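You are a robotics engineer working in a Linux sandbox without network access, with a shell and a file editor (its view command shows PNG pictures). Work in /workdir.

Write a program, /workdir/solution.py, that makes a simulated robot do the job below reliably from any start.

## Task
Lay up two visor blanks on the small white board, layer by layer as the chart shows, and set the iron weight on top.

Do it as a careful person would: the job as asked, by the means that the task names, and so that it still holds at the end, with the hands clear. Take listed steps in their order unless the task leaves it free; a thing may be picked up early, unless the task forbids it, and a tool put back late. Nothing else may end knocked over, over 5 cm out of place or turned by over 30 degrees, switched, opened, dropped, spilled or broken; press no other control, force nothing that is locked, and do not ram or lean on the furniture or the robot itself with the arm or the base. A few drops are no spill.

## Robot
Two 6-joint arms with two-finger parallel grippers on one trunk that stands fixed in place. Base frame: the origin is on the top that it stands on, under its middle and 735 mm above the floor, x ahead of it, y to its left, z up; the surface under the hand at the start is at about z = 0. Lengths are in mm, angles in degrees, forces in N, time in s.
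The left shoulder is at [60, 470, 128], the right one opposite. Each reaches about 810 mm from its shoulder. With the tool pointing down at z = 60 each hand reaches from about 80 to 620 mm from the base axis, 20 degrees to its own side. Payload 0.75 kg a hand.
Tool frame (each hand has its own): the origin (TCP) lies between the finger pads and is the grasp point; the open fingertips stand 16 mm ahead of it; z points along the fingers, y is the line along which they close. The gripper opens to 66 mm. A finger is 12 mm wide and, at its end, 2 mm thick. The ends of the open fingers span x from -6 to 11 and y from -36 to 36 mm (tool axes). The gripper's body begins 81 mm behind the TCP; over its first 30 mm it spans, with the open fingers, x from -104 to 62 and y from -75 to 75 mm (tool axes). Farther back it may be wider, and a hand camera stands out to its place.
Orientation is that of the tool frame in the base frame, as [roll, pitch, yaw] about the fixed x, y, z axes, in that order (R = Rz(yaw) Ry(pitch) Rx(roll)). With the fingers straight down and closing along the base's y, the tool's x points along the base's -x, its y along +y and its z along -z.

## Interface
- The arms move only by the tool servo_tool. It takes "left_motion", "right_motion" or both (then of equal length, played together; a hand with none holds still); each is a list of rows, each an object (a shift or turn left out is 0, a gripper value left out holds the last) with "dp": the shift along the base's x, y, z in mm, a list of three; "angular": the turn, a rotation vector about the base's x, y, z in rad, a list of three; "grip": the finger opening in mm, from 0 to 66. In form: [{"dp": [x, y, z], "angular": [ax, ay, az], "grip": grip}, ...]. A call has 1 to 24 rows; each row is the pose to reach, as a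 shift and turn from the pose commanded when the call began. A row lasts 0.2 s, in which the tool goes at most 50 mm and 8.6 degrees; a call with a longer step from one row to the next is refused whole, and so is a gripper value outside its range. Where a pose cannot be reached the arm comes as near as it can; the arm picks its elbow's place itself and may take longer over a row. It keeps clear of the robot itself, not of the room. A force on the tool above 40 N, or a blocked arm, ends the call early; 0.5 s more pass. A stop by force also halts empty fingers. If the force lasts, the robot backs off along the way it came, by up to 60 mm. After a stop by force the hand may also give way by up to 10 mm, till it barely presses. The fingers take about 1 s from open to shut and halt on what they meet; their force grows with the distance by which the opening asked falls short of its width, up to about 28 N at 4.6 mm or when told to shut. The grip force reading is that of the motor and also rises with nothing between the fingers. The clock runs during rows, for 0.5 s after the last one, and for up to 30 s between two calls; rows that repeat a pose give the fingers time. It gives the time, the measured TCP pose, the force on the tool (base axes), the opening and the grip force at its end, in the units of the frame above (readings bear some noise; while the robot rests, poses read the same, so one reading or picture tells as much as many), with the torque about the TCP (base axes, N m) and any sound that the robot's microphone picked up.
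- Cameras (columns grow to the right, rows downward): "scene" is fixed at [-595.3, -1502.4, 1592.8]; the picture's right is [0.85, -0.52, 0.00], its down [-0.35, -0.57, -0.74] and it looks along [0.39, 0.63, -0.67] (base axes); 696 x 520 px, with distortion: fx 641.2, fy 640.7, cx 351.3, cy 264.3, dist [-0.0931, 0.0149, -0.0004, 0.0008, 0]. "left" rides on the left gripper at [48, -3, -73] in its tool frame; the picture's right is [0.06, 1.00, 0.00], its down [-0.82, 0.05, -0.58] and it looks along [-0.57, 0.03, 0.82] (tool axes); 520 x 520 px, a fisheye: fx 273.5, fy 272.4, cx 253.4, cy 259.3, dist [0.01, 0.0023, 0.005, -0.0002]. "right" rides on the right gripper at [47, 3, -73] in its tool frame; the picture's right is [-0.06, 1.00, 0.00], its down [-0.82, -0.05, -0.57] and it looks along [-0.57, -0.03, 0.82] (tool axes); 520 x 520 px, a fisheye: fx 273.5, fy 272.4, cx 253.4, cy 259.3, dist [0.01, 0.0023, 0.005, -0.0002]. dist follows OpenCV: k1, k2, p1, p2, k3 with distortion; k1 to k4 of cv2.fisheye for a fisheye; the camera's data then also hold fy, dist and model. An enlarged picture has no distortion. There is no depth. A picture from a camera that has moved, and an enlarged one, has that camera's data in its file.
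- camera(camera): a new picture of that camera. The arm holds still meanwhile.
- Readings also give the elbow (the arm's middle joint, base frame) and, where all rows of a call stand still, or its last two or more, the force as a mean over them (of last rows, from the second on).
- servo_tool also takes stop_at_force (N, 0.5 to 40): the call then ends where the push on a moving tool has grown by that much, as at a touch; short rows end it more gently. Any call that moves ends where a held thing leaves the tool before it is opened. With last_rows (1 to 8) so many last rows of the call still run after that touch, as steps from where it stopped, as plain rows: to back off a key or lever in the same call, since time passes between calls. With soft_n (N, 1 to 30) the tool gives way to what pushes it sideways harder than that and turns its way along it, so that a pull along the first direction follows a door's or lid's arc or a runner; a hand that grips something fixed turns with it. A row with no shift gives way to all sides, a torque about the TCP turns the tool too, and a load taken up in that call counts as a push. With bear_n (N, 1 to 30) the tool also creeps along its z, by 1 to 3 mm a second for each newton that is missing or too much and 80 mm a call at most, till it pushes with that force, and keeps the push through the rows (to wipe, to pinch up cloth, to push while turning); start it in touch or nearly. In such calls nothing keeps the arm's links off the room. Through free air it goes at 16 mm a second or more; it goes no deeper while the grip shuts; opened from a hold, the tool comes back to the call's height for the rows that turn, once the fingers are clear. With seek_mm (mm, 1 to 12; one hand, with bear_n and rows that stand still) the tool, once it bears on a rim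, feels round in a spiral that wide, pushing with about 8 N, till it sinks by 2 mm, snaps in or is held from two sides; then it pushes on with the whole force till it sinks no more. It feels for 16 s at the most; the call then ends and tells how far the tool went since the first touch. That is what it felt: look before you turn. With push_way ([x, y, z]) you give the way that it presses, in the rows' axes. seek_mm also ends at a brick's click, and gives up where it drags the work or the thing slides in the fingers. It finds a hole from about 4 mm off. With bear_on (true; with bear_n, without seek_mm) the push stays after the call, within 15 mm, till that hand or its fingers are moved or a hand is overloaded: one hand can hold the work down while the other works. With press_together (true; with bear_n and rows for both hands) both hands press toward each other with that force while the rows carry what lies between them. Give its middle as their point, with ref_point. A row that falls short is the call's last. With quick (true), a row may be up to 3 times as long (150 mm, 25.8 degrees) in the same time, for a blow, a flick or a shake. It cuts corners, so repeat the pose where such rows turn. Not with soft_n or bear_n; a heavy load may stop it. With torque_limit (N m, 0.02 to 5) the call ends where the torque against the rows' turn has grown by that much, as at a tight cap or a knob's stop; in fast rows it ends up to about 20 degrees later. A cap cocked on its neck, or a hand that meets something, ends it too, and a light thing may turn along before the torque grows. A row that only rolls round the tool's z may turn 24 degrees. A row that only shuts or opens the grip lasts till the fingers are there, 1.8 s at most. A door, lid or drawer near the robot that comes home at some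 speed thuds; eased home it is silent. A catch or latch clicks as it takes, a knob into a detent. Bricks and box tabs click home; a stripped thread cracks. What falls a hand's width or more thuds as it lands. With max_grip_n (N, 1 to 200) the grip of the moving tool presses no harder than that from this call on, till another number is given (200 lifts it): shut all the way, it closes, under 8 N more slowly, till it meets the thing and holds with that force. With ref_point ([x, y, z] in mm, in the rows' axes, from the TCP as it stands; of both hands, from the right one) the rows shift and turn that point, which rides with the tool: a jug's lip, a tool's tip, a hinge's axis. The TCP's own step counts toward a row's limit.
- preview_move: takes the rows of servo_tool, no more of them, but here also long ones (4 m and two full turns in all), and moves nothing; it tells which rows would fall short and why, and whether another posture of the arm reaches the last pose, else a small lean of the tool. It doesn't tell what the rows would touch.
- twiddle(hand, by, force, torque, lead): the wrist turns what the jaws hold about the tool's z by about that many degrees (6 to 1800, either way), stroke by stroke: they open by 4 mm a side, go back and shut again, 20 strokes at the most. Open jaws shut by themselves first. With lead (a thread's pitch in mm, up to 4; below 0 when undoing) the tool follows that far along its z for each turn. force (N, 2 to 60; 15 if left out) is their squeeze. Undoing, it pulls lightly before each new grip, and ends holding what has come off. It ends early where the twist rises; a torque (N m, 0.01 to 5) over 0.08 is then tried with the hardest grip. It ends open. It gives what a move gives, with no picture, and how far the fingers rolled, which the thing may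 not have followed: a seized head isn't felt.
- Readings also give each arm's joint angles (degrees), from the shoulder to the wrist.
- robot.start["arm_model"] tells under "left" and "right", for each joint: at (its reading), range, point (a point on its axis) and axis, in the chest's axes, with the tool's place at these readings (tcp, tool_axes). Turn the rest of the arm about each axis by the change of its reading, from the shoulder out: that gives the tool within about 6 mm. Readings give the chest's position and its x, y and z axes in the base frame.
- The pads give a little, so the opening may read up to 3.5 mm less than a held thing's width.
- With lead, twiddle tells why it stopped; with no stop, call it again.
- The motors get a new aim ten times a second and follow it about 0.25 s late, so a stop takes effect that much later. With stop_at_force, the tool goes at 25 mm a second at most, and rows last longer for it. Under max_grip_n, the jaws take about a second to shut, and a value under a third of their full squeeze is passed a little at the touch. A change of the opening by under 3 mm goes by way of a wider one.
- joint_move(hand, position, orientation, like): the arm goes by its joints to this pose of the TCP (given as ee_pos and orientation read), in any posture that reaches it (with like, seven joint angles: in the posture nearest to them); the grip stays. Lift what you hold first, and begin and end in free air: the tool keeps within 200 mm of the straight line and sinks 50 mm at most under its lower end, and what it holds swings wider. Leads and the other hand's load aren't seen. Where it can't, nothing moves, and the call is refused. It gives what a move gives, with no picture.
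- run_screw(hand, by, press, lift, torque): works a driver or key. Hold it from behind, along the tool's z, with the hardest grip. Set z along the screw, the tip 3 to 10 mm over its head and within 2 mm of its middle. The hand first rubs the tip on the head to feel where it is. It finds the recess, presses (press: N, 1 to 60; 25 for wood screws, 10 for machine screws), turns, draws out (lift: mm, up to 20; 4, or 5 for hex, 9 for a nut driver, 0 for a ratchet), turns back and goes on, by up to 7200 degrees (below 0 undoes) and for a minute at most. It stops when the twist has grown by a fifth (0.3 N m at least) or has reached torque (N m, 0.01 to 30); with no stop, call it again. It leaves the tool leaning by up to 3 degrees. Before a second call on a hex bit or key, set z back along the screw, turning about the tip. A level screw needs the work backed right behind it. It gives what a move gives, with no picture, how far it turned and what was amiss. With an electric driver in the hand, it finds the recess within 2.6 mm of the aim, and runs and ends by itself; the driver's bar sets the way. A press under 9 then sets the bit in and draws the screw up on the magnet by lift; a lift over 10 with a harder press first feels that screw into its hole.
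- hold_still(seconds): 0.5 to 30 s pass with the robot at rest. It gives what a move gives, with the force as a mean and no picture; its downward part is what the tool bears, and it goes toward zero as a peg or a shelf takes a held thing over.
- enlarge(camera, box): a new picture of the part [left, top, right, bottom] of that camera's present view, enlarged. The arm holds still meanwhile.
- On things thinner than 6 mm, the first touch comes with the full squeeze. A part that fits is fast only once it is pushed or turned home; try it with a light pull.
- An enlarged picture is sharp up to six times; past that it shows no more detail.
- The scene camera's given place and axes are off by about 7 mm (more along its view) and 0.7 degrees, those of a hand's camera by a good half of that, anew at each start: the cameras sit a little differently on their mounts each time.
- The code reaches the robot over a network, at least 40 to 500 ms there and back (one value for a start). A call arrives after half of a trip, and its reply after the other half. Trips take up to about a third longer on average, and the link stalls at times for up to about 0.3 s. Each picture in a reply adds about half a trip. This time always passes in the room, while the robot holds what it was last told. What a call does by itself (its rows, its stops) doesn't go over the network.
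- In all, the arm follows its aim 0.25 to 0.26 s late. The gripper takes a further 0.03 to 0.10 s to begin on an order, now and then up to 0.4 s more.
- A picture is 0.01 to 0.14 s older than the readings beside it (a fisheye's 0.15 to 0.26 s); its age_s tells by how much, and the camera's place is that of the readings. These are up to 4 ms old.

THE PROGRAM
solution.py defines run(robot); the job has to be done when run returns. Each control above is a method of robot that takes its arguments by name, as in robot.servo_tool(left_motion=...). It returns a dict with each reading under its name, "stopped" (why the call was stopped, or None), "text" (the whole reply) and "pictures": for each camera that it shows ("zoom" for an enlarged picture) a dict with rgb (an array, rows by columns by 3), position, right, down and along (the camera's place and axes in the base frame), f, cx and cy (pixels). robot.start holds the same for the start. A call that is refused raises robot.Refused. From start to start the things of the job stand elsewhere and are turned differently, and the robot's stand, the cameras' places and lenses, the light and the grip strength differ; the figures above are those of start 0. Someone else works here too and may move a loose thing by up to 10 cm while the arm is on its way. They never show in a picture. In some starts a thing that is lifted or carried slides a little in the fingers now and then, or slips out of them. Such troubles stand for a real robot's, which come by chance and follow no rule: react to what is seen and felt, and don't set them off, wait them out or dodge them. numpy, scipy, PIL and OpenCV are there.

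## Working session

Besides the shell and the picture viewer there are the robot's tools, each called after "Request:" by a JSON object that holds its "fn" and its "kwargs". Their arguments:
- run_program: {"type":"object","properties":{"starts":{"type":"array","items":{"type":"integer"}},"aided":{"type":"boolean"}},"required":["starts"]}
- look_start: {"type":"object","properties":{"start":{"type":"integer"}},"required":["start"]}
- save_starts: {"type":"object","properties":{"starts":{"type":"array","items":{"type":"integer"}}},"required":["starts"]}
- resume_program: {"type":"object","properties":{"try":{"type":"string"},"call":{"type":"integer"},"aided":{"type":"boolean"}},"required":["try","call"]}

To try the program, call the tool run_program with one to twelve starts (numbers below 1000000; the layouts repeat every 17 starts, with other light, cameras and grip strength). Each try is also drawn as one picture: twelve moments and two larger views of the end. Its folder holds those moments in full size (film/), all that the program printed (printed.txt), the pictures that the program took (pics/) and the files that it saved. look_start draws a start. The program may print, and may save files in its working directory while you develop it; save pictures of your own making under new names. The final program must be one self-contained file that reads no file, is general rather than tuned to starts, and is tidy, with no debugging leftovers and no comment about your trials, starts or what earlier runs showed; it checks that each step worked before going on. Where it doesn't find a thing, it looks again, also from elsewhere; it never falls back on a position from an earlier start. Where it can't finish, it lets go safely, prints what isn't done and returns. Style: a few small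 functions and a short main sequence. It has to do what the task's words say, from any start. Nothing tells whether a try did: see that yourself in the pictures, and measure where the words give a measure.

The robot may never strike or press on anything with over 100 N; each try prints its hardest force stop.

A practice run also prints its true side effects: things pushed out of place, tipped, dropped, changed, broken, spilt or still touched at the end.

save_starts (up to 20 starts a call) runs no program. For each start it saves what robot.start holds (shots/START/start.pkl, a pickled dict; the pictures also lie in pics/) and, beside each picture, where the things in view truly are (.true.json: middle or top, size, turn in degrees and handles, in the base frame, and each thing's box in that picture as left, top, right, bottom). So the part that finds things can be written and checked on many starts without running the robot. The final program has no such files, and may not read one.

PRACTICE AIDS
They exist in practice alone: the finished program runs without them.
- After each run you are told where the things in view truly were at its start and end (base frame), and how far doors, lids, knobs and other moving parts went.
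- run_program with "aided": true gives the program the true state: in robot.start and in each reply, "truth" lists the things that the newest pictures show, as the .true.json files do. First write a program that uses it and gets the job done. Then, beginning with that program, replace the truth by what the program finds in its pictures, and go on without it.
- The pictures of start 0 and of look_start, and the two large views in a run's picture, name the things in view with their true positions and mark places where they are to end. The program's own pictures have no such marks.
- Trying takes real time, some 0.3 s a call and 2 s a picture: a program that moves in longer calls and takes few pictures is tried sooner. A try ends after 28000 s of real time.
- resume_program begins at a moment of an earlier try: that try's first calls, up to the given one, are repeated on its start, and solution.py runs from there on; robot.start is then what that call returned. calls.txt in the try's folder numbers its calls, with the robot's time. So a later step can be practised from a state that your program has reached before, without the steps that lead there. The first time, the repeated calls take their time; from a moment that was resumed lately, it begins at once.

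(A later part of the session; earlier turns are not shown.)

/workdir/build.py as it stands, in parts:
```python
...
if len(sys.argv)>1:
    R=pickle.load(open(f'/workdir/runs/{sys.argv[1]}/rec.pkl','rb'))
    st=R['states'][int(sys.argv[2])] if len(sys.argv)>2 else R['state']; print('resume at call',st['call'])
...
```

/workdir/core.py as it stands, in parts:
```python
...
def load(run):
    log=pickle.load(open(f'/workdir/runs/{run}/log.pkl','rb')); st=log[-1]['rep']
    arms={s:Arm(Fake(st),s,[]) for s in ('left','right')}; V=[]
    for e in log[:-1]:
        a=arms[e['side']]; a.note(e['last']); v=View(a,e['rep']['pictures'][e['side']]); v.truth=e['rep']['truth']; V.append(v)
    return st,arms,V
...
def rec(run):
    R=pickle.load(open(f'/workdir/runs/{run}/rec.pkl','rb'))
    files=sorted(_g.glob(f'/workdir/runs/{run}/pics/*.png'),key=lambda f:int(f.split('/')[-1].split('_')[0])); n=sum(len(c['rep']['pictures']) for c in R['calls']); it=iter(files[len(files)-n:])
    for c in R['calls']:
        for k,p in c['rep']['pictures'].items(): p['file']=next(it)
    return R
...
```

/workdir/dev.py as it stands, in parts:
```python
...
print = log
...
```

```bash
cd /workdir; for d in runs/021*; do echo == $d; cut -c1-260 $d/dev.txt | grep -v -E "^   (under|down|shut|low|still) "; done
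```

```text
== runs/021_start1
71 white  [-0.8  1.8  0. ] 0.6 | sheath [-2.9  3.6  1.2] 0.5 | sheath [-3.   0.6  1.2] 0.5 | sheath [-5.1 -0.2  2. ] 1.1 | sheath [-6.4  1.4  2.6] 0.8 | blue p [0.5 3.3 0. ] 0.1 | red pl [0.2 3.4 0. ] 0.2 | fibre  [-0.5  4.   0. ] -5.0 | fibre  [0. 2. 0.] 0.0 
0 sheath left [392.2 247.9   6.7] (-62, 42.0, 2) -45 45 45
   fit 74 sheath 0.85 moved [0.1 0.5] -0.3 err sheath [-3.4  3.8  1.2] 0.2
   up 88 tip [388.  262.5 171.4] w 1.5 [-0.1, -0.3, -5.9] 33.3 [17. 13.  9.] c[382.0, 229.0, 114.0]
   LOW [[64, 62, 1], [-68, 52, 27], [-77, -36, 3], [61, -36, 1]]
   fit 98 sheath 0.70 moved [-3.9  8.4] 1.5 err sheath [ 0.3  0.3 -0.3] -1.1
   SEEN [0. 0. 0.] 0.0 TRUE off goal [ 3.6 -8.1  0.3] yaw 2.6 tilt 0.4
1 fibre pad right [430. -76.   0.] (0, 0, 4.0) 0 0 20
   fit 102 fibre pad 0.92 moved [-0.8 -1.1] 4.2 err fibre  [ 0.4  5.  -0. ] -0.8
   up 109 tip [430.6 -77.7  77.8] w 11.5 [-0.1, 0.6, -5.2] 2.1 
   set 119 tip [238.5  14.   24.2] w 11.5 [1.4, 2.6, 5.0] 2.1 
   fit 123 fibre pad 0.69 moved [-7.3 -3.4] 4.8 err fibre  [5.8 8.3 0. ] -5.0
   SEEN [-7.3 -3.4  0. ] 4.8 TRUE off goal [-1.4  4.9  0. ] yaw 9.9 tilt 0.0
2 fibre pad left [430.  20.   0.] (0, 0, 4.0) 0 0 20
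   fit 127 fibre pad 0.86 moved [1.4 2.1] 3.9 err fibre  [-1.9  3.1 -0. ] -1.1
   up 130 tip [424.6  19.7  77.7] w 14.9 [-1.3, 1.2, -6.2] 1.7 
   set 137 tip [239.1  82.4  22.8] w 14.9 [0.0, -2.0, 4.5] 1.8 
   fit 141 fibre pad 0.67 moved [5.6 9.4] 2.4 err fibre  [2.8 8.3 0. ] 2.2
   SEEN [-5.6 -9.4  0. ] 2.4 TRUE off goal [-2.6 -1.1  0. ] yaw 0.2 tilt 0.0
3 sheath left [387.9 416.4   8.1] (-62, 42.0, 2) -45 45 38
   fit 145 sheath 0.96 moved [ 1.  -1.8] -0.0 err sheath [-4.7  2.5  2.9] 0.8
   up 159 tip [375.  421.6 180.3] w 1.7 [0.1, -0.3, -5.0] 33.0 [15. 10.  6.] c[377.0, 392.0, 120.0]
   LOW [[60, 64, 3], [-69, 50, 27], [-78, -41, 3], [63, -37, 2]]
   fit 173 sheath 0.84 moved [-2.4  9.8] 1.6 err sheath [ 0.2  0.3 -1.3] 0.7
   SEEN [0. 0. 0.] 0.0 TRUE off goal [ 2.1 -9.6  1.3] yaw 0.9 tilt 0.9
4 blue plate right [ 262.5 -193.7    0. ] (90, 0, 6.0) 90 90 0
   fit 178 blue plate 0.85 moved [0.6 0.8] 0.3 err blue p [ 0.   4.2 -0. ] 0.3
   up 181 tip [ 305.2 -113.    86.5] w 5.0 [0.3, 0.7, -6.4] 32.7 
   set 187 tip [242.9 -43.3  40.9] w 5.0 [-0.3, -0.3, 3.1] 33.4 
   fit 191 blue plate 0.82 moved [0.7 2. ] -0.6 err blue p [-1.8  4.1 -0. ] 0.0
   SEEN [-0.7 -2.  -0. ] -0.6 TRUE off goal [-4.9 -3.8  0. ] yaw -0.6 tilt 0.0
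5 sheath left [252.9 245.8   6.8] (0, 41.0, 2) -90 -180 45
   fit 196 sheath 0.95 moved [-1.3 -0.9] 0.5 err sheath [-2.1 -0.7  1.3] 1.0
   up 207 tip [258.1 242.4 120.2] w 1.7 [-0.3, -0.4, -6.9] 33.7 [17. 17. 17.] c[241.0, 243.0, 90.0]
   LOW [[66, 54, 25], [-71, 54, 22], [-73, -40, 4], [69, -43, 4]]
   fit 218 sheath 1.00 moved [-1.  -8.7] -1.1 err sheath [-0.8 -0.8 -2.5] 0.5
   SEEN [0. 0. 0.] 0.0 TRUE off goal [1.7 7.9 2.5] yaw -1.6 tilt 0.6
6 fibre pad right [ 406. -172.    0.] (0, 0, 4.0) 0 0 20
   fit 222 fibre pad 0.81 moved [ 1.5 -2. ] 5.8 err fibre  [-0.8  5.1 -0. ] 0.8
   up 227 tip [ 402.  -168.9   84.1] w 14.9 [0.6, 0.4, -5.1] 1.6 
   set 234 tip [240.4  13.   42.2] w 14.9 [0.8, 2.3, 4.1] 2.3 
   fit 238 fibre pad 0.58 moved [4.7 5.6] -3.7 err fibre  [-2.6  3.2 -1.5] -0.9
   SEEN [ 4.7  5.6 -0. ] -3.7 TRUE off goal [2.1 8.8 1.5] yaw -2.8 tilt 0.7
7 fibre pad left [430. 112.   0.] (0, 0, 3.0) 0 180 -10
   fit 242 fibre pad 0.94 moved [-2.5  1. ] -2.8 err fibre  [-2.5  3.  -0. ] -2.8
   up 247 tip [425.  112.7  76.8] w 13.0 [0.2, 0.4, -6.1] 2.2 
   set 257 tip [239.5  82.3  41.1] w 13.0 [0.8, -1.4, 5.4] 1.7 
   fit 261 fibre pad 0.50 moved [-1.8  3.1] -13.2 err fibre  [-2.4  1.4 -1.5] -10.4
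   SEEN [ 1.8 -3.1 -0. ] -13.2 TRUE off goal [-0.6 -1.7  1.5] yaw -2.8 tilt 0.7
8 sheath left [249.5 414.5   7.5] (-62, 42.0, 2) -45 45 38
   fit 265 sheath 0.94 moved [ 0.8 -0.1] -0.7 err sheath [-5.   0.6  2. ] 0.4
   up 280 tip [234.2 421.  182.8] w 1.9 [1.2, 0.0, -6.6] 18.6 [16. 11.  5.] c[237.0, 392.0, 115.0]
   LOW [[69, 55, 5], [-67, 52, 27], [-73, -42, 6], [65, -46, 5]]
   fit 293 sheath 0.39 moved [4.3 4.8] 1.0 err sheath [ 2.  -2.2 -3.2] 2.0
   SEEN [0. 0. 0.] 0.0 TRUE off goal [-2.1 -2.8  3.3] yaw -1.0 tilt 0.9
9 red plate right [ 531.2 -363.6    0. ] (58, 0, 11.0) 90 90 0
   fit 297 red plate 0.86 moved [0.9 1.3] 0.1 err red pl [ 0.4  5.  -0. ] 0.4
   up 300 tip [ 480.7 -389.7   91. ] w 13.0 [0.2, -0.6, -6.8] 32.9 
   set 309 tip [241.4 -10.3  65.6] w 13.0 [0.0, -1.1, 2.5] 32.3 
   fit 313 red plate 0.88 moved [4.4 2.9] -0.2 err red pl [-1.8  1.5  2. ] -0.7
   SEEN [-4.4 -2.9 -0. ] -0.2 TRUE off goal [-5.9 -4.7 -2. ] yaw 0.4 tilt 0.0
10 iron weight right [ 218. -364.    0.] (0, 0, 25.0) 0 0 10
   fit 317 iron weight 0.86 moved [-1.9 -1.2] -2.9 err iron w [ 0.1  1.8 -0. ] -51.9
   up 320 tip [ 215.9 -367.1  106.1] w 21.6 [2.1, 0.4, -10.9] 33.0 
   !! call 327 stopped in row 2 (right hand): the force on the tool changed by as much as was asked; the commanded pose now lies on the row's line, as far along as the tool got t: 727.0
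   set 327 tip [240.2  47.3  97.8] w 21.6 [-1.4, -7.3, -5.7] 33.2 
   fit 331 iron weight 1.00 moved [-3.3 -3.2] 0.0 err iron w [-3.6  0.6 12. ] 37.6
   SEEN [-3.3 -3.2 -0. ] 0.0 TRUE off goal [ -3.9  -6.8 -12. ] yaw -37.6 tilt 0.0
DONE
== runs/021_start12
70 white  [ 3.4 -0.7  0. ] -0.5 | sheath [ 4.3 -0.8  0.9] -0.3 | sheath [ 4.9 -2.5  1.8] -0.3 | sheath [ 3.5 -2.6  2.6] -0.3 | sheath [ 5.1 -1.9  2.2] 0.1 | blue p [2.6 0.7 0. ] -0.6 | red pl [ 1. -1.  0.] 0.1 | fibre  [ 3.5 -0.2  0. ] 5.4 | fibre  [ 4. -2.  0
0 sheath left [397.8 412.7   8.1] (0, 41.0, 2) -90 -180 38
   fit 73 sheath 0.75 moved [-0.4 -2.6] -0.1 err sheath [ 6.  -3.   2.9] -0.4
   up 87 tip [396.  413.1 117.6] w 2.0 [-1.2, 0.0, -5.4] 32.8 [14. 13. 13.] c[374.0, 418.0, 88.0]
   LOW [[68, 48, 24], [-69, 56, 23], [-79, -39, 1], [62, -49, 1]]
   fit 100 sheath 0.98 moved [-2.5 -0.6] -3.8 err sheath [ 2.9 -1.2 -0. ] -0.1
   SEEN [-0.  0.  0.] 0.0 TRUE off goal [3.8 3.5 0. ] yaw -3.7 tilt 0.0
1 fibre pad left [434.  16.   0.] (0, 0, 4.0) 0 180 -20
   fit 104 fibre pad 0.83 moved [-2.5  2.4] 1.5 err fibre  [ 6.3 -1.8 -0. ] -3.8
   up 107 tip [433.5  15.6  78.3] w 12.9 [-0.3, 1.4, -6.1] 2.3 
   set 116 tip [256.   25.   20.7] w 12.9 [-1.6, 6.7, 1.9] 2.3 
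   fit 120 fibre pad 0.53 moved [4.8 2.6] -4.5 err fibre  [ 1.5 -5.  -0. ] -4.5
   SEEN [ 4.8  2.6 -0. ] -4.5 TRUE off goal [ 6.2 -2.4  0. ] yaw 0.0 tilt 0.0
2 fibre pad right [434. -80.   0.] (0, 0, 5.0) 0 0 30
   fit 124 fibre pad 0.94 moved [ 1.4 -1.1] -5.6 err fibre  [ 5.  -1.3  0. ] -0.2
   up 127 tip [432.  -83.1  81. ] w 11.2 [-0.8, -0.6, -6.9] 3.5 
   set 132 tip [253.7  91.6  23.1] w 11.2 [0.4, 4.7, 3.6] 3.0 
   fit 136 fibre pad 0.72 moved [0.8 2.8] -0.3 err fibre  [6.3 3.  0. ] 1.2
   SEEN [-0.8 -2.8  0. ] -0.3 TRUE off goal [5.5 0.1 0. ] yaw -1.5 tilt 0.0
3 sheath left [399.4 244.    6.4] (-62, 42.0, 2) -30 60 45
   fit 141 sheath 1.00 moved [-1.7 -0.2] 0.2 err sheath [ 4.5 -2.5  0.9] -0.0
   up 155 tip [408.7 247.6 168.5] w 1.7 [0.2, 0.2, -5.3] 32.9 [ 5. 13. 15.] c[386.0, 226.0, 111.0]
   LOW [[59, 57, 1], [-72, 44, 30], [-76, -48, 8], [62, -41, 3]]
   fit 165 sheath 0.79 moved [-3.1  4.9] 2.4 err sheath [ 3.7  0.3 -0.5] -0.7
   SEEN [-0.  0.  0.] 0.0 TRUE off goal [ 3.  -1.2  0.5] yaw 3.1 tilt 0.6
4 blue plate right [  96.6 -230.3    0. ] (90, 0, 6.0) 90 270 0
   fit 169 blue plate 0.85 moved [ 1.  -0.2] -0.2 err blue p [2.1 1.6 0. ] -0.8
   up 172 tip [  38.6 -160.4   86.3] w 5.1 [0.5, -0.2, -7.7] 33.2 
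   set 182 tip [256.2 -33.4  39.8] w 5.1 [1.6, 3.2, 3.4] 32.5 
   fit 186 blue plate 0.85 moved [0.2 0.8] -0.3 err blue p [4.2 0.1 1. ] 0.2
   SEEN [-0.2 -0.8 -0. ] -0.3 TRUE off goal [-0.2  3.4 -1. ] yaw -0.5 tilt 0.0
5 sheath left [260.7 242.7   7.3] (0, 41.0, 2) -90 -180 45
   fit 190 sheath 0.95 moved [1.1 1.5] 0.8 err sheath [ 3.4 -1.4  1.6] 0.5
   up 203 tip [263.4 242.5 115.4] w 1.7 [-0.1, 0.4, -5.9] 32.7 [13. 13. 14.] c[239.0, 243.0, 88.0]
   LOW [[66, 52, 27], [-72, 45, 22], [-68, -50, 3], [74, -43, 3]]
   fit 218 sheath 1.00 moved [ 2.  -5.1] 2.3 err sheath [ 3.1 -1.9 -2.5] -0.1
   SEEN [-0.  0.  0.] 0.0 TRUE off goal [-0.1  8.1  2.5] yaw 2.4 tilt 0.6
6 fibre pad right [ 406. -176.    0.] (0, 0, 4.0) 0 180 -20
   fit 222 fibre pad 0.97 moved [-3.1 -0.2] 1.1 err fibre  [ 3.6 -1.6 -0. ] -3.9
   up 229 tip [ 406.2 -177.1   80.1] w 15.0 [0.6, -1.7, -6.3] 1.4 
   set 238 tip [256.8  25.   48.6] w 15.0 [0.5, 4.1, 5.0] 1.7 
   fit 242 fibre pad 0.69 moved [ -4.6 -10.5] 1.6 err fibre  [ 8.9  9.6 -2. ] -3.2
   SEEN [ -4.6 -10.5  -0. ] 1.6 TRUE off goal [ 4.5 -1.1  2. ] yaw 4.9 tilt 1.5
7 fibre pad left [434. 108.   0.] (0, 0, 4.0) 0 0 20
   fit 246 fibre pad 0.97 moved [-2.4 -1.6] 2.9 err fibre  [ 6.5 -0.6  0. ] -2.1
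   up 249 tip [435.4 108.2  81.9] w 28.6 [-0.2, -0.7, -5.4] 0.1 
   set 254 tip [254.   93.4  40.8] w 0.0 [-0.3, 4.0, 2.7] 12.6 
   fit 258 fibre pad 0.50 moved [ -3.4 -17.9] 2.4 err fibre  [  2.6 -17.5  20.7] 3.5
   SEEN [ 3.4 17.9  0. ] 2.4 TRUE off goal [ 3.1 89.4  1. ] yaw 4.9 tilt 1.5
Traceback (most recent call last):
  File "solution.py", line 1042, in run
    lay(arms, board, index)
    ~~~^^^^^^^^^^^^^^^^^^^^
  File "solution.py", line 917, in lay
    raise Trouble("no %s can be brought to the board" % kind)
<run_path>.Trouble: no fibre pad can be brought to the board

== runs/021_start4
133 white  [-1.9  1.1  0. ] 0.1 | sheath [-1.6 -0.  -0.2] 0.1 | sheath [-1.2  1.2 -1.1] -0.1 | sheath [-1.7 -1.1 -0.9] 0.0 | sheath [-2.4 -0.   0.6] 0.1 | blue p [-1.1  1.7  0. ] 0.2 | red pl [0.1 2.6 0. ] 0.0 | fibre  [-4.  2.  0.] -5.0 | fibre  [-4.2  1.   0
0 sheath left [392.  515.    6.1] (0, 41.0, 2) -90 0 38
   fit 136 sheath 0.62 moved [-0.5 -4.3] -0.6 err sheath [ 1.9 -0.6  1.3] -0.5
   up 147 tip [393.1 514.4 128. ] w 1.9 [-0.5, -0.3, -6.1] 12.8 [12. 12. 12.] c[374.0, 514.0, 93.0]
   LOW [[70, 51, 23], [-68, 49, 21], [-68, -49, 1], [73, -47, 1]]
   fit 160 sheath 0.88 moved [2.9 1.2] -0.4 err sheath [-0.5  1.5 -0. ] -0.0
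   SEEN [0. 0. 0.] 0.0 TRUE off goal [ 3.4 -0.3  0. ] yaw -0.4 tilt 0.0
1 fibre pad left [426. 116.   0.] (0, 0, 4.0) 0 180 -20
   fit 164 fibre pad 0.94 moved [-1.1  0.5] 7.2 err fibre  [-3.2  0.4 -0. ] 2.2
   up 171 tip [425.2 113.3  80.8] w 13.9 [1.4, -0.9, -4.7] 2.5 
   set 177 tip [210.5 181.9  21.7] w 13.9 [-0.1, -2.0, 5.6] 1.5 
   fit 181 fibre pad 0.69 moved [ 4.6 -9.2] -1.1 err fibre  [7. 5. 0.] 0.0
   SEEN [ 4.6 -9.2  0. ] -1.1 TRUE off goal [-0.6 -2.4  0. ] yaw -1.1 tilt 0.0
2 fibre pad right [402. -72.   0.] (0, 0, 6.0) 0 0 40
   fit 185 fibre pad 0.93 moved [-2.6 -1.1] 8.4 err fibre  [-0.8  3.9 -0. ] 3.4
   up 188 tip [403.7 -72.5  86.9] w 12.8 [0.8, 0.1, -4.9] 2.2 
   set 197 tip [277.4 180.5  27.2] w 12.8 [0.9, 3.2, 3.0] 2.4 
   fit 201 fibre pad 0.64 moved [-10.9   0.7] -2.7 err fibre  [-2.  -6.8 -0. ] -0.8
   SEEN [-10.9   0.7  -0. ] -2.7 TRUE off goal [-4. -1.  0.] yaw -1.9 tilt 0.0
3 sheath left [394.  345.4   4.4] (-62, 42.0, 2) -30 -120 45
   fit 207 sheath 0.96 moved [-0.3 -0.4] 0.4 err sheath [-0.7  0.9 -1.1] 0.3
   up 214 tip [403.9 349.  175.3] w 1.7 [-0.1, 0.1, -6.1] 29.8 [ 9. 12. 14.] c[387.0, 320.0, 115.0]
   LOW [[65, 63, 0], [-68, 50, 28], [-69, -44, 6], [70, -35, 4]]
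   fit 227 sheath 0.84 moved [0.1 4.8] 2.9 err sheath [-2.7 -0.8 -0.5] -0.4
   SEEN [0. 0. 0.] 0.0 TRUE off goal [2.7 5.7 0.5] yaw 3.3 tilt 0.7
4 blue plate left [ 205.9 -112.3    0. ] (90, 0, 6.0) 90 270 0
   fit 232 blue plate 0.70 moved [-1.  1.] 0.2 err blue p [-1.3  0.3 -0. ] 0.5
   up 239 tip [150.4 -40.4  81. ] w 5.0 [0.2, 0.1, -5.9] 32.1 
   set 249 tip [333.9 178.2  41.2] w 5.0 [1.8, -1.5, 4.6] 32.2 
   fit 253 blue plate 0.82 moved [0.3 0.6] 0.6 err blue p [-3.6  0.7  1. ] 0.7
   SEEN [0.3 0.6 0. ] 0.6 TRUE off goal [ 3.9  0.  -1. ] yaw -0.1 tilt 0.0
5 sheath left [254.3 345.2   5.3] (0, 41.0, 2) -90 0 45
   fit 257 sheath 0.96 moved [ 0.3 -1.9] 0.3 err sheath [0.3 0.2 0. ] 0.4
   up 264 tip [259.3 344.1 120.4] w 1.9 [0.2, 0.8, -6.2] 16.4 [14. 14. 14.] c[239.0, 344.0, 90.0]
   LOW [[72, 51, 26], [-65, 51, 22], [-66, -45, 4], [76, -45, 4]]
   fit 279 sheath 0.84 moved [3.  3.3] 2.0 err sheath [-0.3  2.6 -2. ] -0.1
   SEEN [0. 0. 0.] 0.0 TRUE off goal [3.4 0.7 2. ] yaw 2.1 tilt 1.2
6 fibre pad left [426. 212.   0.] (0, 0, 2.0) 0 180 0
   fit 284 fibre pad 0.81 moved [-2.5  1.2] 3.9 err fibre  [-1.6  0.6 -0. ] -1.1
   up 291 tip [428.3 210.6  81.4] w 13.4 [-0.6, 0.2, -5.1] 1.8 
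   set 298 tip [209.  181.4  40.5] w 13.4 [0.3, -1.0, 5.2] 1.8 
   fit 302 fibre pad 0.67 moved [6.6 3.5] 2.3 err fibre  [-2.7  6.7 -1.5] 2.7
   SEEN [ 6.6  3.5 -0. ] 2.3 TRUE off goal [-0.   0.6  1.5] yaw -0.4 tilt 0.7
7 fibre pad left [426.  24.   0.] (0, 0, 5.0) 0 180 -30
   fit 306 fibre pad 0.92 moved [-2.4  2.5] 6.5 err fibre  [-2.4  1.3 -0. ] 1.5
   up 313 tip [425.5  21.6  80.1] w 11.8 [0.7, 1.3, -5.5] 2.9 
   set 323 tip [279.  177.3  42.9] w 11.8 [1.8, -0.6, 5.7] 1.9 
   fit 327 fibre pad 0.67 moved [11.5 -5.6] 2.7 err fibre  [ 4.1 12.9 -1.5] 3.0
   SEEN [11.5 -5.6  0. ] 2.7 TRUE off goal [-1.5 -2.   1.5] yaw -0.4 tilt 0.7
8 sheath left [252.9 513.6   4.6] (0, 41.0, 2) -90 0 45
   fit 331 sheath 0.96 moved [ 1.4 -0.9] -0.1 err sheath [-0.7  0.2 -0.8] -0.1
   up 337 tip [258.3 516.4 119.3] w 2.1 [-0.5, -0.7, -6.6] 16.2 [15. 15. 15.] c[239.0, 516.0, 90.0]
   LOW [[75, 53, 25], [-65, 52, 23], [-64, -44, 1], [77, -45, 0]]
   fit 352 sheath 0.82 moved [2.3 3.8] 2.7 err sheath [-2.5  0.8 -3. ] -0.0
   SEEN [0. 0. 0.] 0.0 TRUE off goal [4.8 3.  3. ] yaw 2.7 tilt 1.0
9 red plate right [ 375.1 -325.4    0. ] (58, 0, 15.0) 90 270 -40
   fit 356 red plate 0.53 moved [-0.6 -0.4] 0.0 err red pl [ 0.7  2.9 -0. ] 0.1
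   up 359 tip [ 317.  -316.7   98. ] w 13.2 [0.2, 0.4, -6.4] 32.2 
   fit 373 white board 0.73 moved [-0.9 -2. ] -0.3 err white  [-2.8 -0.9 -0. ] -0.2
   fit 385 white board 0.75 moved [ 1.  -0.1] 0.1 err white  [-1.9 -1.  -0. ] -0.1
   fit 397 white board 0.74 moved [-0.8 -0. ] -0.0 err white  [-2.7 -1.  -0. ] -0.1
   fit 409 white board 0.74 moved [ 0.6 -1.4] -0.1 err white  [-2.1 -2.4 -0. ] -0.1
   fit 422 white board 0.70 moved [-0.7  1.9] -0.1 err white  [-2.7 -0.5 -0. ] -0.2
   set 433 tip [181.4 179.6  56.3] w 13.2 [-2.9, -13.0, 0.6] 31.8 
   fit 437 red plate 0.51 moved [ 5.7 24.2] 3.0 err red pl [-0.3 -6.5 22. ] 0.8
   SEEN [ -5.7 -24.2   0. ] 3.0 TRUE off goal [ -5.6 -17.7 -22. ] yaw 2.2 tilt 0.0
9 red plate left [236.7 155.5  54. ] (58, 0, 11.0) 90 90 0
   fit 442 red plate 0.67 moved [ 1.5 -8.6] -0.9 err red pl [-1.9  2.1 22. ] -0.1
   up 447 tip [291.1 162.7 142.2] w 13.2 [-0.5, -1.1, -6.8] 31.8 
   set 456 tip [301.  176.4  67.5] w 13.2 [-1.7, 1.5, 1.2] 32.0 
   fit 461 red plate 0.68 moved [-3.6  5.8] 0.3 err red pl [-7.1  5.5 18. ] 0.1
   SEEN [-3.6  5.8 -0. ] 0.3 TRUE off goal [  3.6   0.6 -18. ] yaw 0.2 tilt 0.0
10 iron weight left [454. -32.   0.] (0, 0, 27.0) 0 0 30
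   fit 466 iron weight 0.20 moved [-26.1  17.5] 0.1 err iron w [291.9 329.5   0. ] -0.9
Trying again: the iron weight has been moved
   fit 471 iron weight 0.20 moved [-11.8  14. ] -0.0 err iron w [306.2 326.   -0. ] -1.0
   SEEN [ -87.5 -524.9  -60.6] 71.7 TRUE off goal [ -86.9 -527.3  -60. ] yaw 3.2 tilt 0.0
10 iron weight right [ 135.5 -341.6   -0.6] (0, 0, 28.0) 0 180 40
   !! call 511 None t: 1133.3
Trying again: the right arm fell short
   fit 516 iron weight 0.67 moved [-0.6 -2. ] -0.0 err iron w [ 1.2  1.1 -0.6] 68.4
   SEEN [ -85.7 -526.1  -60.6] 71.7 TRUE off goal [ -86.9 -527.3  -60. ] yaw 3.2 tilt 0.0
10 iron weight right [ 137.2 -342.9   -0.6] (0, 0, 28.0) 0 180 40
   !! call 519 None t: 1150.1
Trying again: the right arm fell short
   fit 524 iron weight 0.71 moved [0.9 0.4] 0.0 err iron w [ 1.1  2.1 -0.6] 68.5
   SEEN [ -85.8 -525.1  -60.6] 71.7 TRUE off goal [ -86.9 -527.3  -60. ] yaw 3.2 tilt 0.0
10 iron weight right [ 137.1 -341.9   -0.6] (0, 0, 28.0) 0 180 40
   !! call 527 None t: 1166.7
Trying again: the right arm fell short
   fit 532 iron weight 0.67 moved [-0.7  0.3] 0.0 err iron w [ 0.6  1.6 -0.6] 68.5
   SEEN [ -86.3 -525.7  -60.6] 71.7 TRUE off goal [ -86.9 -527.3  -60. ] yaw 3.2 tilt 0.0
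10 iron weight right [ 136.6 -342.4   -0.6] (0, 0, 28.0) 0 180 40
   !! call 535 None t: 1183.4
Trying again: the right arm fell short
   fit 540 iron weight 0.75 moved [1.  0.3] 0.0 err iron w [ 0.6  2.6 -0.6] 68.5
   SEEN [ -86.3 -524.7  -60.6] 71.8 TRUE off goal [ -86.9 -527.3  -60. ] yaw 3.2 tilt 0.0
10 iron weight right [ 136.6 -341.4   -0.6] (0, 0, 28.0) 0 180 40
   !! call 543 None t: 1199.9
Trying again: the right arm fell short
   fit 548 iron weight 0.75 moved [ 0.5 -1. ] 1.9 err iron w [ 1.7  2.7 -0.6] 70.4
   SEEN [ -85.2 -524.5  -60.6] 73.6 TRUE off goal [ -86.9 -527.3  -60. ] yaw 3.2 tilt 0.0
Traceback (most recent call last):
  File "solution.py", line 1042, in run
    lay(arms, board, index)
    ~~~^^^^^^^^^^^^^^^^^^^^
  File "solution.py", line 933, in lay
    raise Trouble("the %s does not come to lie right" % kind)
<run_path>.Trouble: the iron weight does not come to lie right

== runs/021_start8
69 white  [-3.7  0.3  0. ] -0.4 | sheath [-0.4 -0.5 -1.1] -0.6 | sheath [ 0.2 -1.  -3.1] -0.5 | sheath [ 0.9 -0.8 -0.9] -0.4 | sheath [-0.3 -2.4 -1.3] -0.4 | blue p [-4.6  1.9  0. ] -0.3 | red pl [-4.  -1.2  0. ] -0.3 | fibre  [-4.  0.  0.] -5.0 | fibre  [-4.5
0 sheath left [394.  462.8   4.2] (0, 41.0, 2) -90 -180 38
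   fit 72 sheath 0.73 moved [-1.3 -3.9] -0.4 err sheath [ 3.5 -3.7 -0.8] -0.8
   up 81 tip [393.9 462.  127.4] w 1.9 [-1.2, 0.1, -5.6] 28.4 [11. 11. 11.] c[372.0, 465.0, 94.0]
   LOW [[69, 50, 21], [-69, 48, 21], [-70, -49, 1], [71, -48, 1]]
   fit 92 sheath 0.93 moved [-1.4 -3.8] 0.6 err sheath [-3.  -0.8 -0. ] -0.6
   SEEN [-0. -0.  0.] 0.0 TRUE off goal [-0.5 -6.8  0. ] yaw 1.2 tilt 0.0
1 fibre pad left [426.  64.   0.] (0, 0, 4.0) 0 0 20
   fit 96 fibre pad 0.83 moved [0.1 1.7] 8.0 err fibre  [-4.3 -2.9 -0. ] 2.6
   up 103 tip [424.6  63.6  78.9] w 8.9 [-0.2, 1.1, -5.5] 2.1 
   !! call 105 stopped in row 22 (left hand): the held thing left the tool; the commanded pose is now the measured one t: 252.2
Trying again: stopped in row 22 (left hand): the held thing left the tool; the commanded pose is now the measured one
   fit 110 fibre pad 0.64 moved [ 4.6 10.6] -4.9 err fibre  [-26.  -54.6 -27.5] 17.4
   SEEN [  0.9   8.2 -18. ] 0.6 TRUE off goal [-22.7 -47.4   9.5] yaw -16.8 tilt 0.7
2 fibre pad left [426. -28.   0.] (0, 0, 5.0) 0 180 -30
   fit 115 fibre pad 0.91 moved [-1.   2.4] 5.0 err fibre  [-3.7 -0.8 -0. ] 0.4
   up 122 tip [426.9 -32.6  82.5] w 11.5 [-0.3, 2.4, -5.3] 3.2 
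   set 129 tip [242.3 131.4  25.2] w 11.5 [2.6, -1.4, 6.4] 3.2 
   fit 133 fibre pad 0.42 moved [0.5 5.2] -0.8 err fibre  [ -0.4   0.9 -28.5] -7.9
Traceback (most recent call last):
  File "solution.py", line 1042, in run
    lay(arms, board, index)
    ~~~^^^^^^^^^^^^^^^^^^^^
  File "solution.py", line 928, in lay
    find(arm, thing)
    ~~~~^^^^^^^^^^^^
  File "solution.py", line 1054, in find
    else: old(arm, thing)
          ~~~^^^^^^^^^^^^
  File "solution.py", line 816, in find
    raise Trouble("the %s cannot be found" % thing.kind)
<run_path>.Trouble: the fibre pad cannot be found
```

View /workdir/runs/021_start1/film.png

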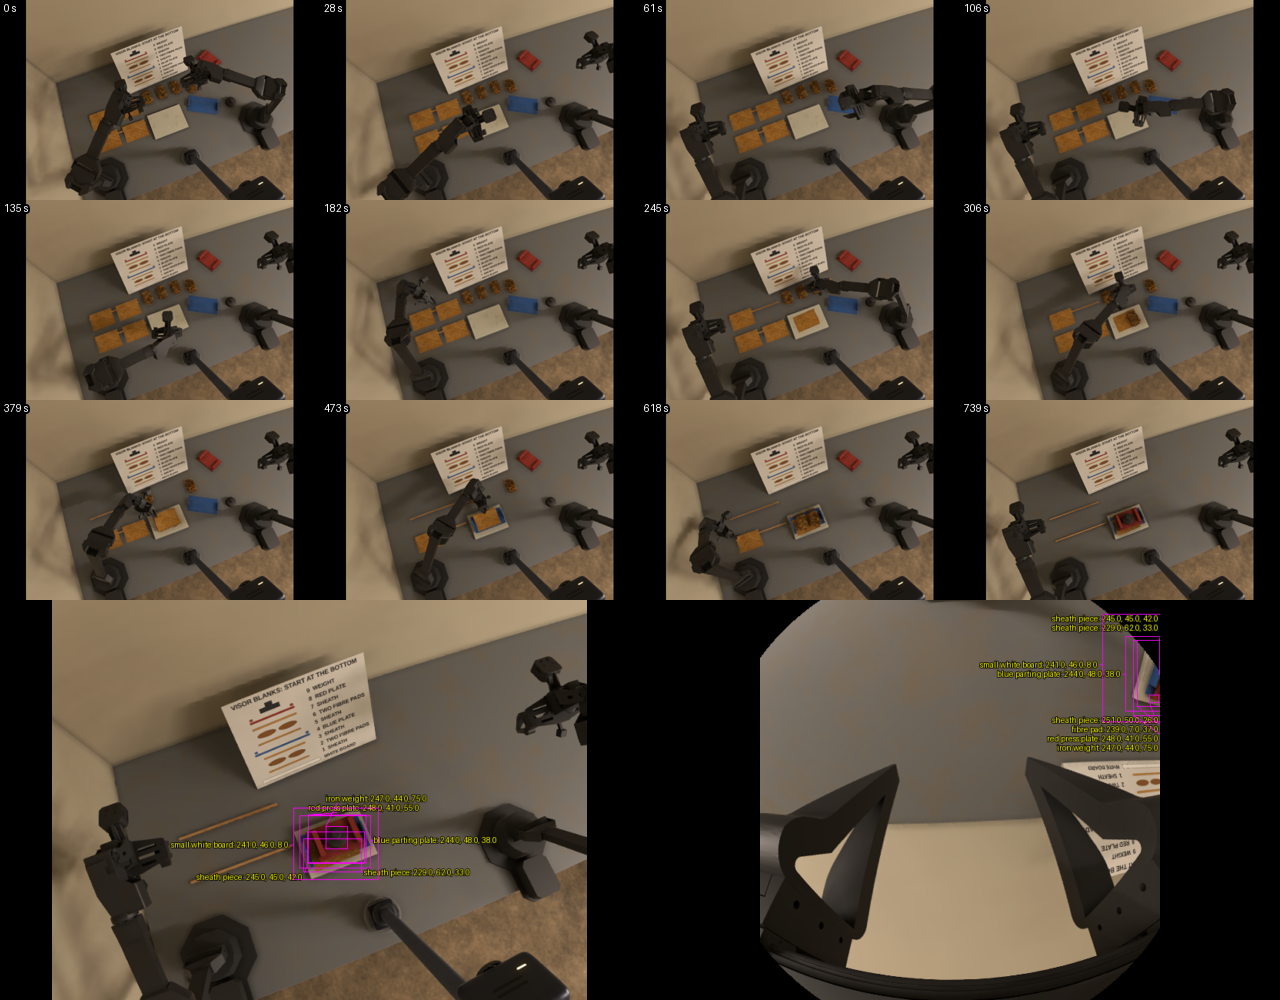

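```bash
cd /workdir && cat > tl.py <<'E'
# timeline of true moves: tl.py RUN [from] [to] [kind]
import pickle,sys,numpy as np
R=pickle.load(open(f'/workdir/runs/{sys.argv[1]}/rec.pkl','rb')); a=int(sys.argv[2]) if len(sys.argv)>2 else 0; b=int(sys.argv[3]) if len(sys.argv)>3 else 9999
known={}
for t in R['start']['truth']: known.setdefault(t['name'],[]).append(t['centre'])
for i,c in enumerate(R['calls']):
    if c['name']!='camera': continue
    out=[]
    for t in c['rep'].get('truth') or []:
        K=known.setdefault(t['name'],[])
        if not any(np.abs(np.subtract(k,t['centre'])).max()<=2 for k in K):
            K.append(t['centre']); out.append('%s %s'%(t['name'].split()[-2 if 'plate' not in t['name'] else 0],[int(x) for x in t['centre']])+(' y%d'%t['yaw'] if 'plate' in t['name'] else '')+(' tilt%s'%t['tilt'] if t.get('tilt') else ''))
    if out and a<=i+1<=b: print(i+1,' | '.join(out))
E
python3 tl.py 021_start1 150; echo; python3 tl.py 021_start4 340 440; grep -A7 "^7 fibre" runs/021_start12/dev.txt;  grep -A6 "^1 fibre" runs/021_start8/dev.txt; grep -A25 "^9 red plate right" runs/021_start4/dev.txt | grep -v fit
```

```text
160 sheath [377, 392, 120]
168 sheath [251, 55, 37]
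173 sheath [250, 51, 34]
186 blue [240, 45, 61] y-90
191 blue [244, 43, 45] y-90 tilt1
208 sheath [241, 243, 90]
212 sheath [247, 50, 46]
218 sheath [231, 49, 40]
233 fibre [243, 10, 60]
238 sheath [228, 61, 39] | fibre [239, 6, 47] | blue [244, 48, 45] y-90 tilt1
256 fibre [242, 82, 64]
261 fibre [241, 83, 47]
281 sheath [237, 392, 115]
288 sheath [246, 49, 58]
293 sheath [243, 45, 56]
308 red [244, 42, 85] y90
313 sheath [250, 50, 31] | red [245, 42, 67] y91 tilt2
326 iron [242, 46, 100]
331 sheath [229, 62, 33] | sheath [245, 45, 42] | sheath [251, 50, 26] | fibre [242, 83, 22] | fibre [242, 10, 21] | fibre [239, 7, 37] | blue [244, 48, 38] y-90 tilt2 | red [248, 41, 55] y90 tilt6 | iron [247, 44, 75] tilt6

347 sheath [250, 186, 62]
352 sheath [249, 184, 56]
368 red [244, 179, 82] y-1
373 red [281, -528, 302] y-90 tilt31
380 red [243, 177, 85] y-2
417 red [246, 175, 85] y-2
437 sheath [247, 236, 37] | sheath [249, 236, 56] | sheath [246, 187, 31] | fibre [208, 237, 44] | fibre [279, 231, 45] | red [237, 162, 56] y0 tilt13
7 fibre pad left [434. 108.   0.] (0, 0, 4.0) 0 0 20
   fit 246 fibre pad 0.97 moved [-2.4 -1.6] 2.9 err fibre  [ 6.5 -0.6  0. ] -2.1
   down 247 tip [436.5 109.5   3.4] w 65.6 [1.4, -2.2, 3.5] 0.1 
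   shut 248 tip [436.3 110.1   3. ] w 63.2 [0.4, 0.1, 7.9] 2.0 
   up 249 tip [435.4 108.2  81.9] w 28.6 [-0.2, -0.7, -5.4] 0.1 
   low 253 tip [254.6  90.8  57.4] w 0.0 [0.0, -1.3, 3.8] 12.3 
   still 253 white board 27 32
   set 254 tip [254.   93.4  40.8] w 0.0 [-0.3, 4.0, 2.7] 12.6 
1 fibre pad left [426.  64.   0.] (0, 0, 4.0) 0 0 20
   fit 96 fibre pad 0.83 moved [0.1 1.7] 8.0 err fibre  [-4.3 -2.9 -0. ] 2.6
   down 101 tip [427.3  62.3   6.3] w 65.9 [-1.7, 2.4, -5.6] 0.1 
   shut 102 tip [427.6  60.6   8.9] w 12.2 [2.5, -2.8, -3.1] 1.9 
   up 103 tip [424.6  63.6  78.9] w 8.9 [-0.2, 1.1, -5.5] 2.1 
   !! call 105 stopped in row 22 (left hand): the held thing left the tool; the commanded pose is now the measured one t: 252.2
Trying again: stopped in row 22 (left hand): the held thing left the tool; the commanded pose is now the measured one
9 red plate right [ 375.1 -325.4    0. ] (58, 0, 15.0) 90 270 -40
   down 357 tip [ 318.4 -315.7   14.5] w 36.3 [1.2, 0.5, 3.9] 0.1 
   shut 358 tip [ 318.1 -316.1   13.2] w 13.2 [2.5, -0.1, 4.7] 32.0 
   up 359 tip [ 317.  -316.7   98. ] w 13.2 [0.2, 0.4, -6.4] 32.2 
   low 368 tip [186.  182.5  81.5] w 13.2 [0.2, 0.0, -6.8] 32.3 
   still 368 white board 10 48
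   low 380 tip [184.7 181.6  84.5] w 13.2 [0.2, 2.3, 2.3] 32.0 
   still 380 white board 10 48
   low 392 tip [186.4 181.8  84.9] w 13.2 [0.6, 1.5, 2.0] 31.6 
   still 392 white board 11 49
   low 404 tip [185.6 181.6  83. ] w 13.2 [-0.1, 2.0, 2.7] 32.1 
   still 404 white board 9 48
   low 417 tip [187.3 179.8  83.8] w 13.2 [0.6, 1.5, 2.0] 32.1 
   still 417 white board 11 49
   set 433 tip [181.4 179.6  56.3] w 13.2 [-2.9, -13.0, 0.6] 31.8 
   SEEN [ -5.7 -24.2   0. ] 3.0 TRUE off goal [ -5.6 -17.7 -22. ] yaw 2.2 tilt 0.0
9 red plate left [236.7 155.5  54. ] (58, 0, 11.0) 90 90 0
   down 445 tip [293.9 163.7  65.6] w 35.9 [0.1, 0.5, -6.2] 0.0 
```

```bash
cd /workdir && for d in runs/021*; do grep still $d/dev.txt | awk '{printf "%s:%s/%s ", $2,$5,$6}'; echo; done; python3 - <<'E'
import pickle
R=pickle.load(open('/workdir/runs/021_start4/rec.pkl','rb'))
c=R['calls'][510]; print(c['rep']['text'][:900]); print(c['aims'])
print([(j['range']) for j in R['start']['arm_model']['right']] if isinstance(R['start']['arm_model']['right'],list) else R['start']['arm_model']['right']['range'])
E
python3 t13.py 021_start4 248:white 368:white 455:white 466: 471: 516:iron:iron 516:iron 222:white | tail -8
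```

```text
93:22/29 118:20/20 136:20/20 168:25/32 186:25/30 212:19/27 233:21/26 256:40/46 288:28/35 308:39/48 326:37/43 
94:24/24 115:19/19 131:17/17 160:13/32 181:24/25 212:22/26 237:22/26 253:27/32 
155:25/25 176:21/21 196:38/38 222:18/29 248:26/26 274:12/25 297:44/50 322:23/30 347:19/28 368:10/48 380:10/48 392:11/49 404:9/48 417:11/49 455:43/52 
87:23/23 128:18/18 
t: 1133.3
left_ee_pos: [280.8, 470.2, 320.0]
left_orientation: [179.2, 9.6, 178.2]
left_wrist_force: [1.8, -0.9, 1.1]
left_moment: [-0.01, -0.02, -0.03]
left_grip_width: 65.9
left_grip_force: 0.1
left_joint angles: [0.5, -29.5, 0.0, 100.3, -0.6, 99.6, -1.5]
left_elbow: [-36.0, 470.8, 418.0]
right_ee_pos: [148.7, -357.2, 99.8]
right_orientation: [-178.8, -40.7, 162.6]
right_wrist_force: [0.8, -0.5, 3.5]
right_moment: [-0.07, 0.17, 0.06]
right_grip_width: 65.9
right_grip_force: 0.0
right_joint angles: [20.0, -13.1, 0.0, 140.6, 22.3, 87.8, 28.8]
right_elbow: [51.0, -472.9, 434.2]
right hand out of reach, approached as far as the arm can: row 3 (row 3: the arm would meet the robot's body; short by 11.0 mm and 0.0 degrees)
right joints allow a turn about the tool's z of: [140.0, 0.0]
chest position: [-0.0, -0.0, 128.1]
chest axes: [[1.0, 0.0, 0.0], [0.0, 1.0, 0.0], [0.0, 0.0, 1.0]]
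[array([ 7.25971498e-02, -2.99921741e+01,  9.98509114e+01, -3.70085532e-01,
        9.96029736e+01, -1.56179475e+00]), array([ 19.92706001, -15.08594821, 139.12848004,  22.29124899,
        90.91896342,  30.5333365 ])]
[[-175.0, 175.0], [-104.0, 70.0], [0.0, 0.0], [2.0, 178.0], [-175.0, 175.0], [-105.0, 126.0], [-175.0, 175.0]]
248 white board [246. 180.   0.] [-1.69  0.08 -0.  ] 0.4285710056173002 0.9642857142857143
368 white board [246. 180.   0.] [ 1.8  27.81 -0.  ] -3.5194490051636933 0.23076923076923078
455 white board [246. 180.   0.] [-3.67  1.53 -0.  ] 0.4692804766436609 0.6470588235294118
516 iron weight [ 136. -344.    0.] [1.7  1.38 0.  ] 0.009352868475529963 0.8333333333333334
516 iron weight [ 136. -344.    0.] [1.7  1.38 0.  ] 0.009352868475529963 0.8333333333333334
222 white board [246. 180.   0.] [-5.48 22.72 -0.  ] -13.61252562390132 0.3
```

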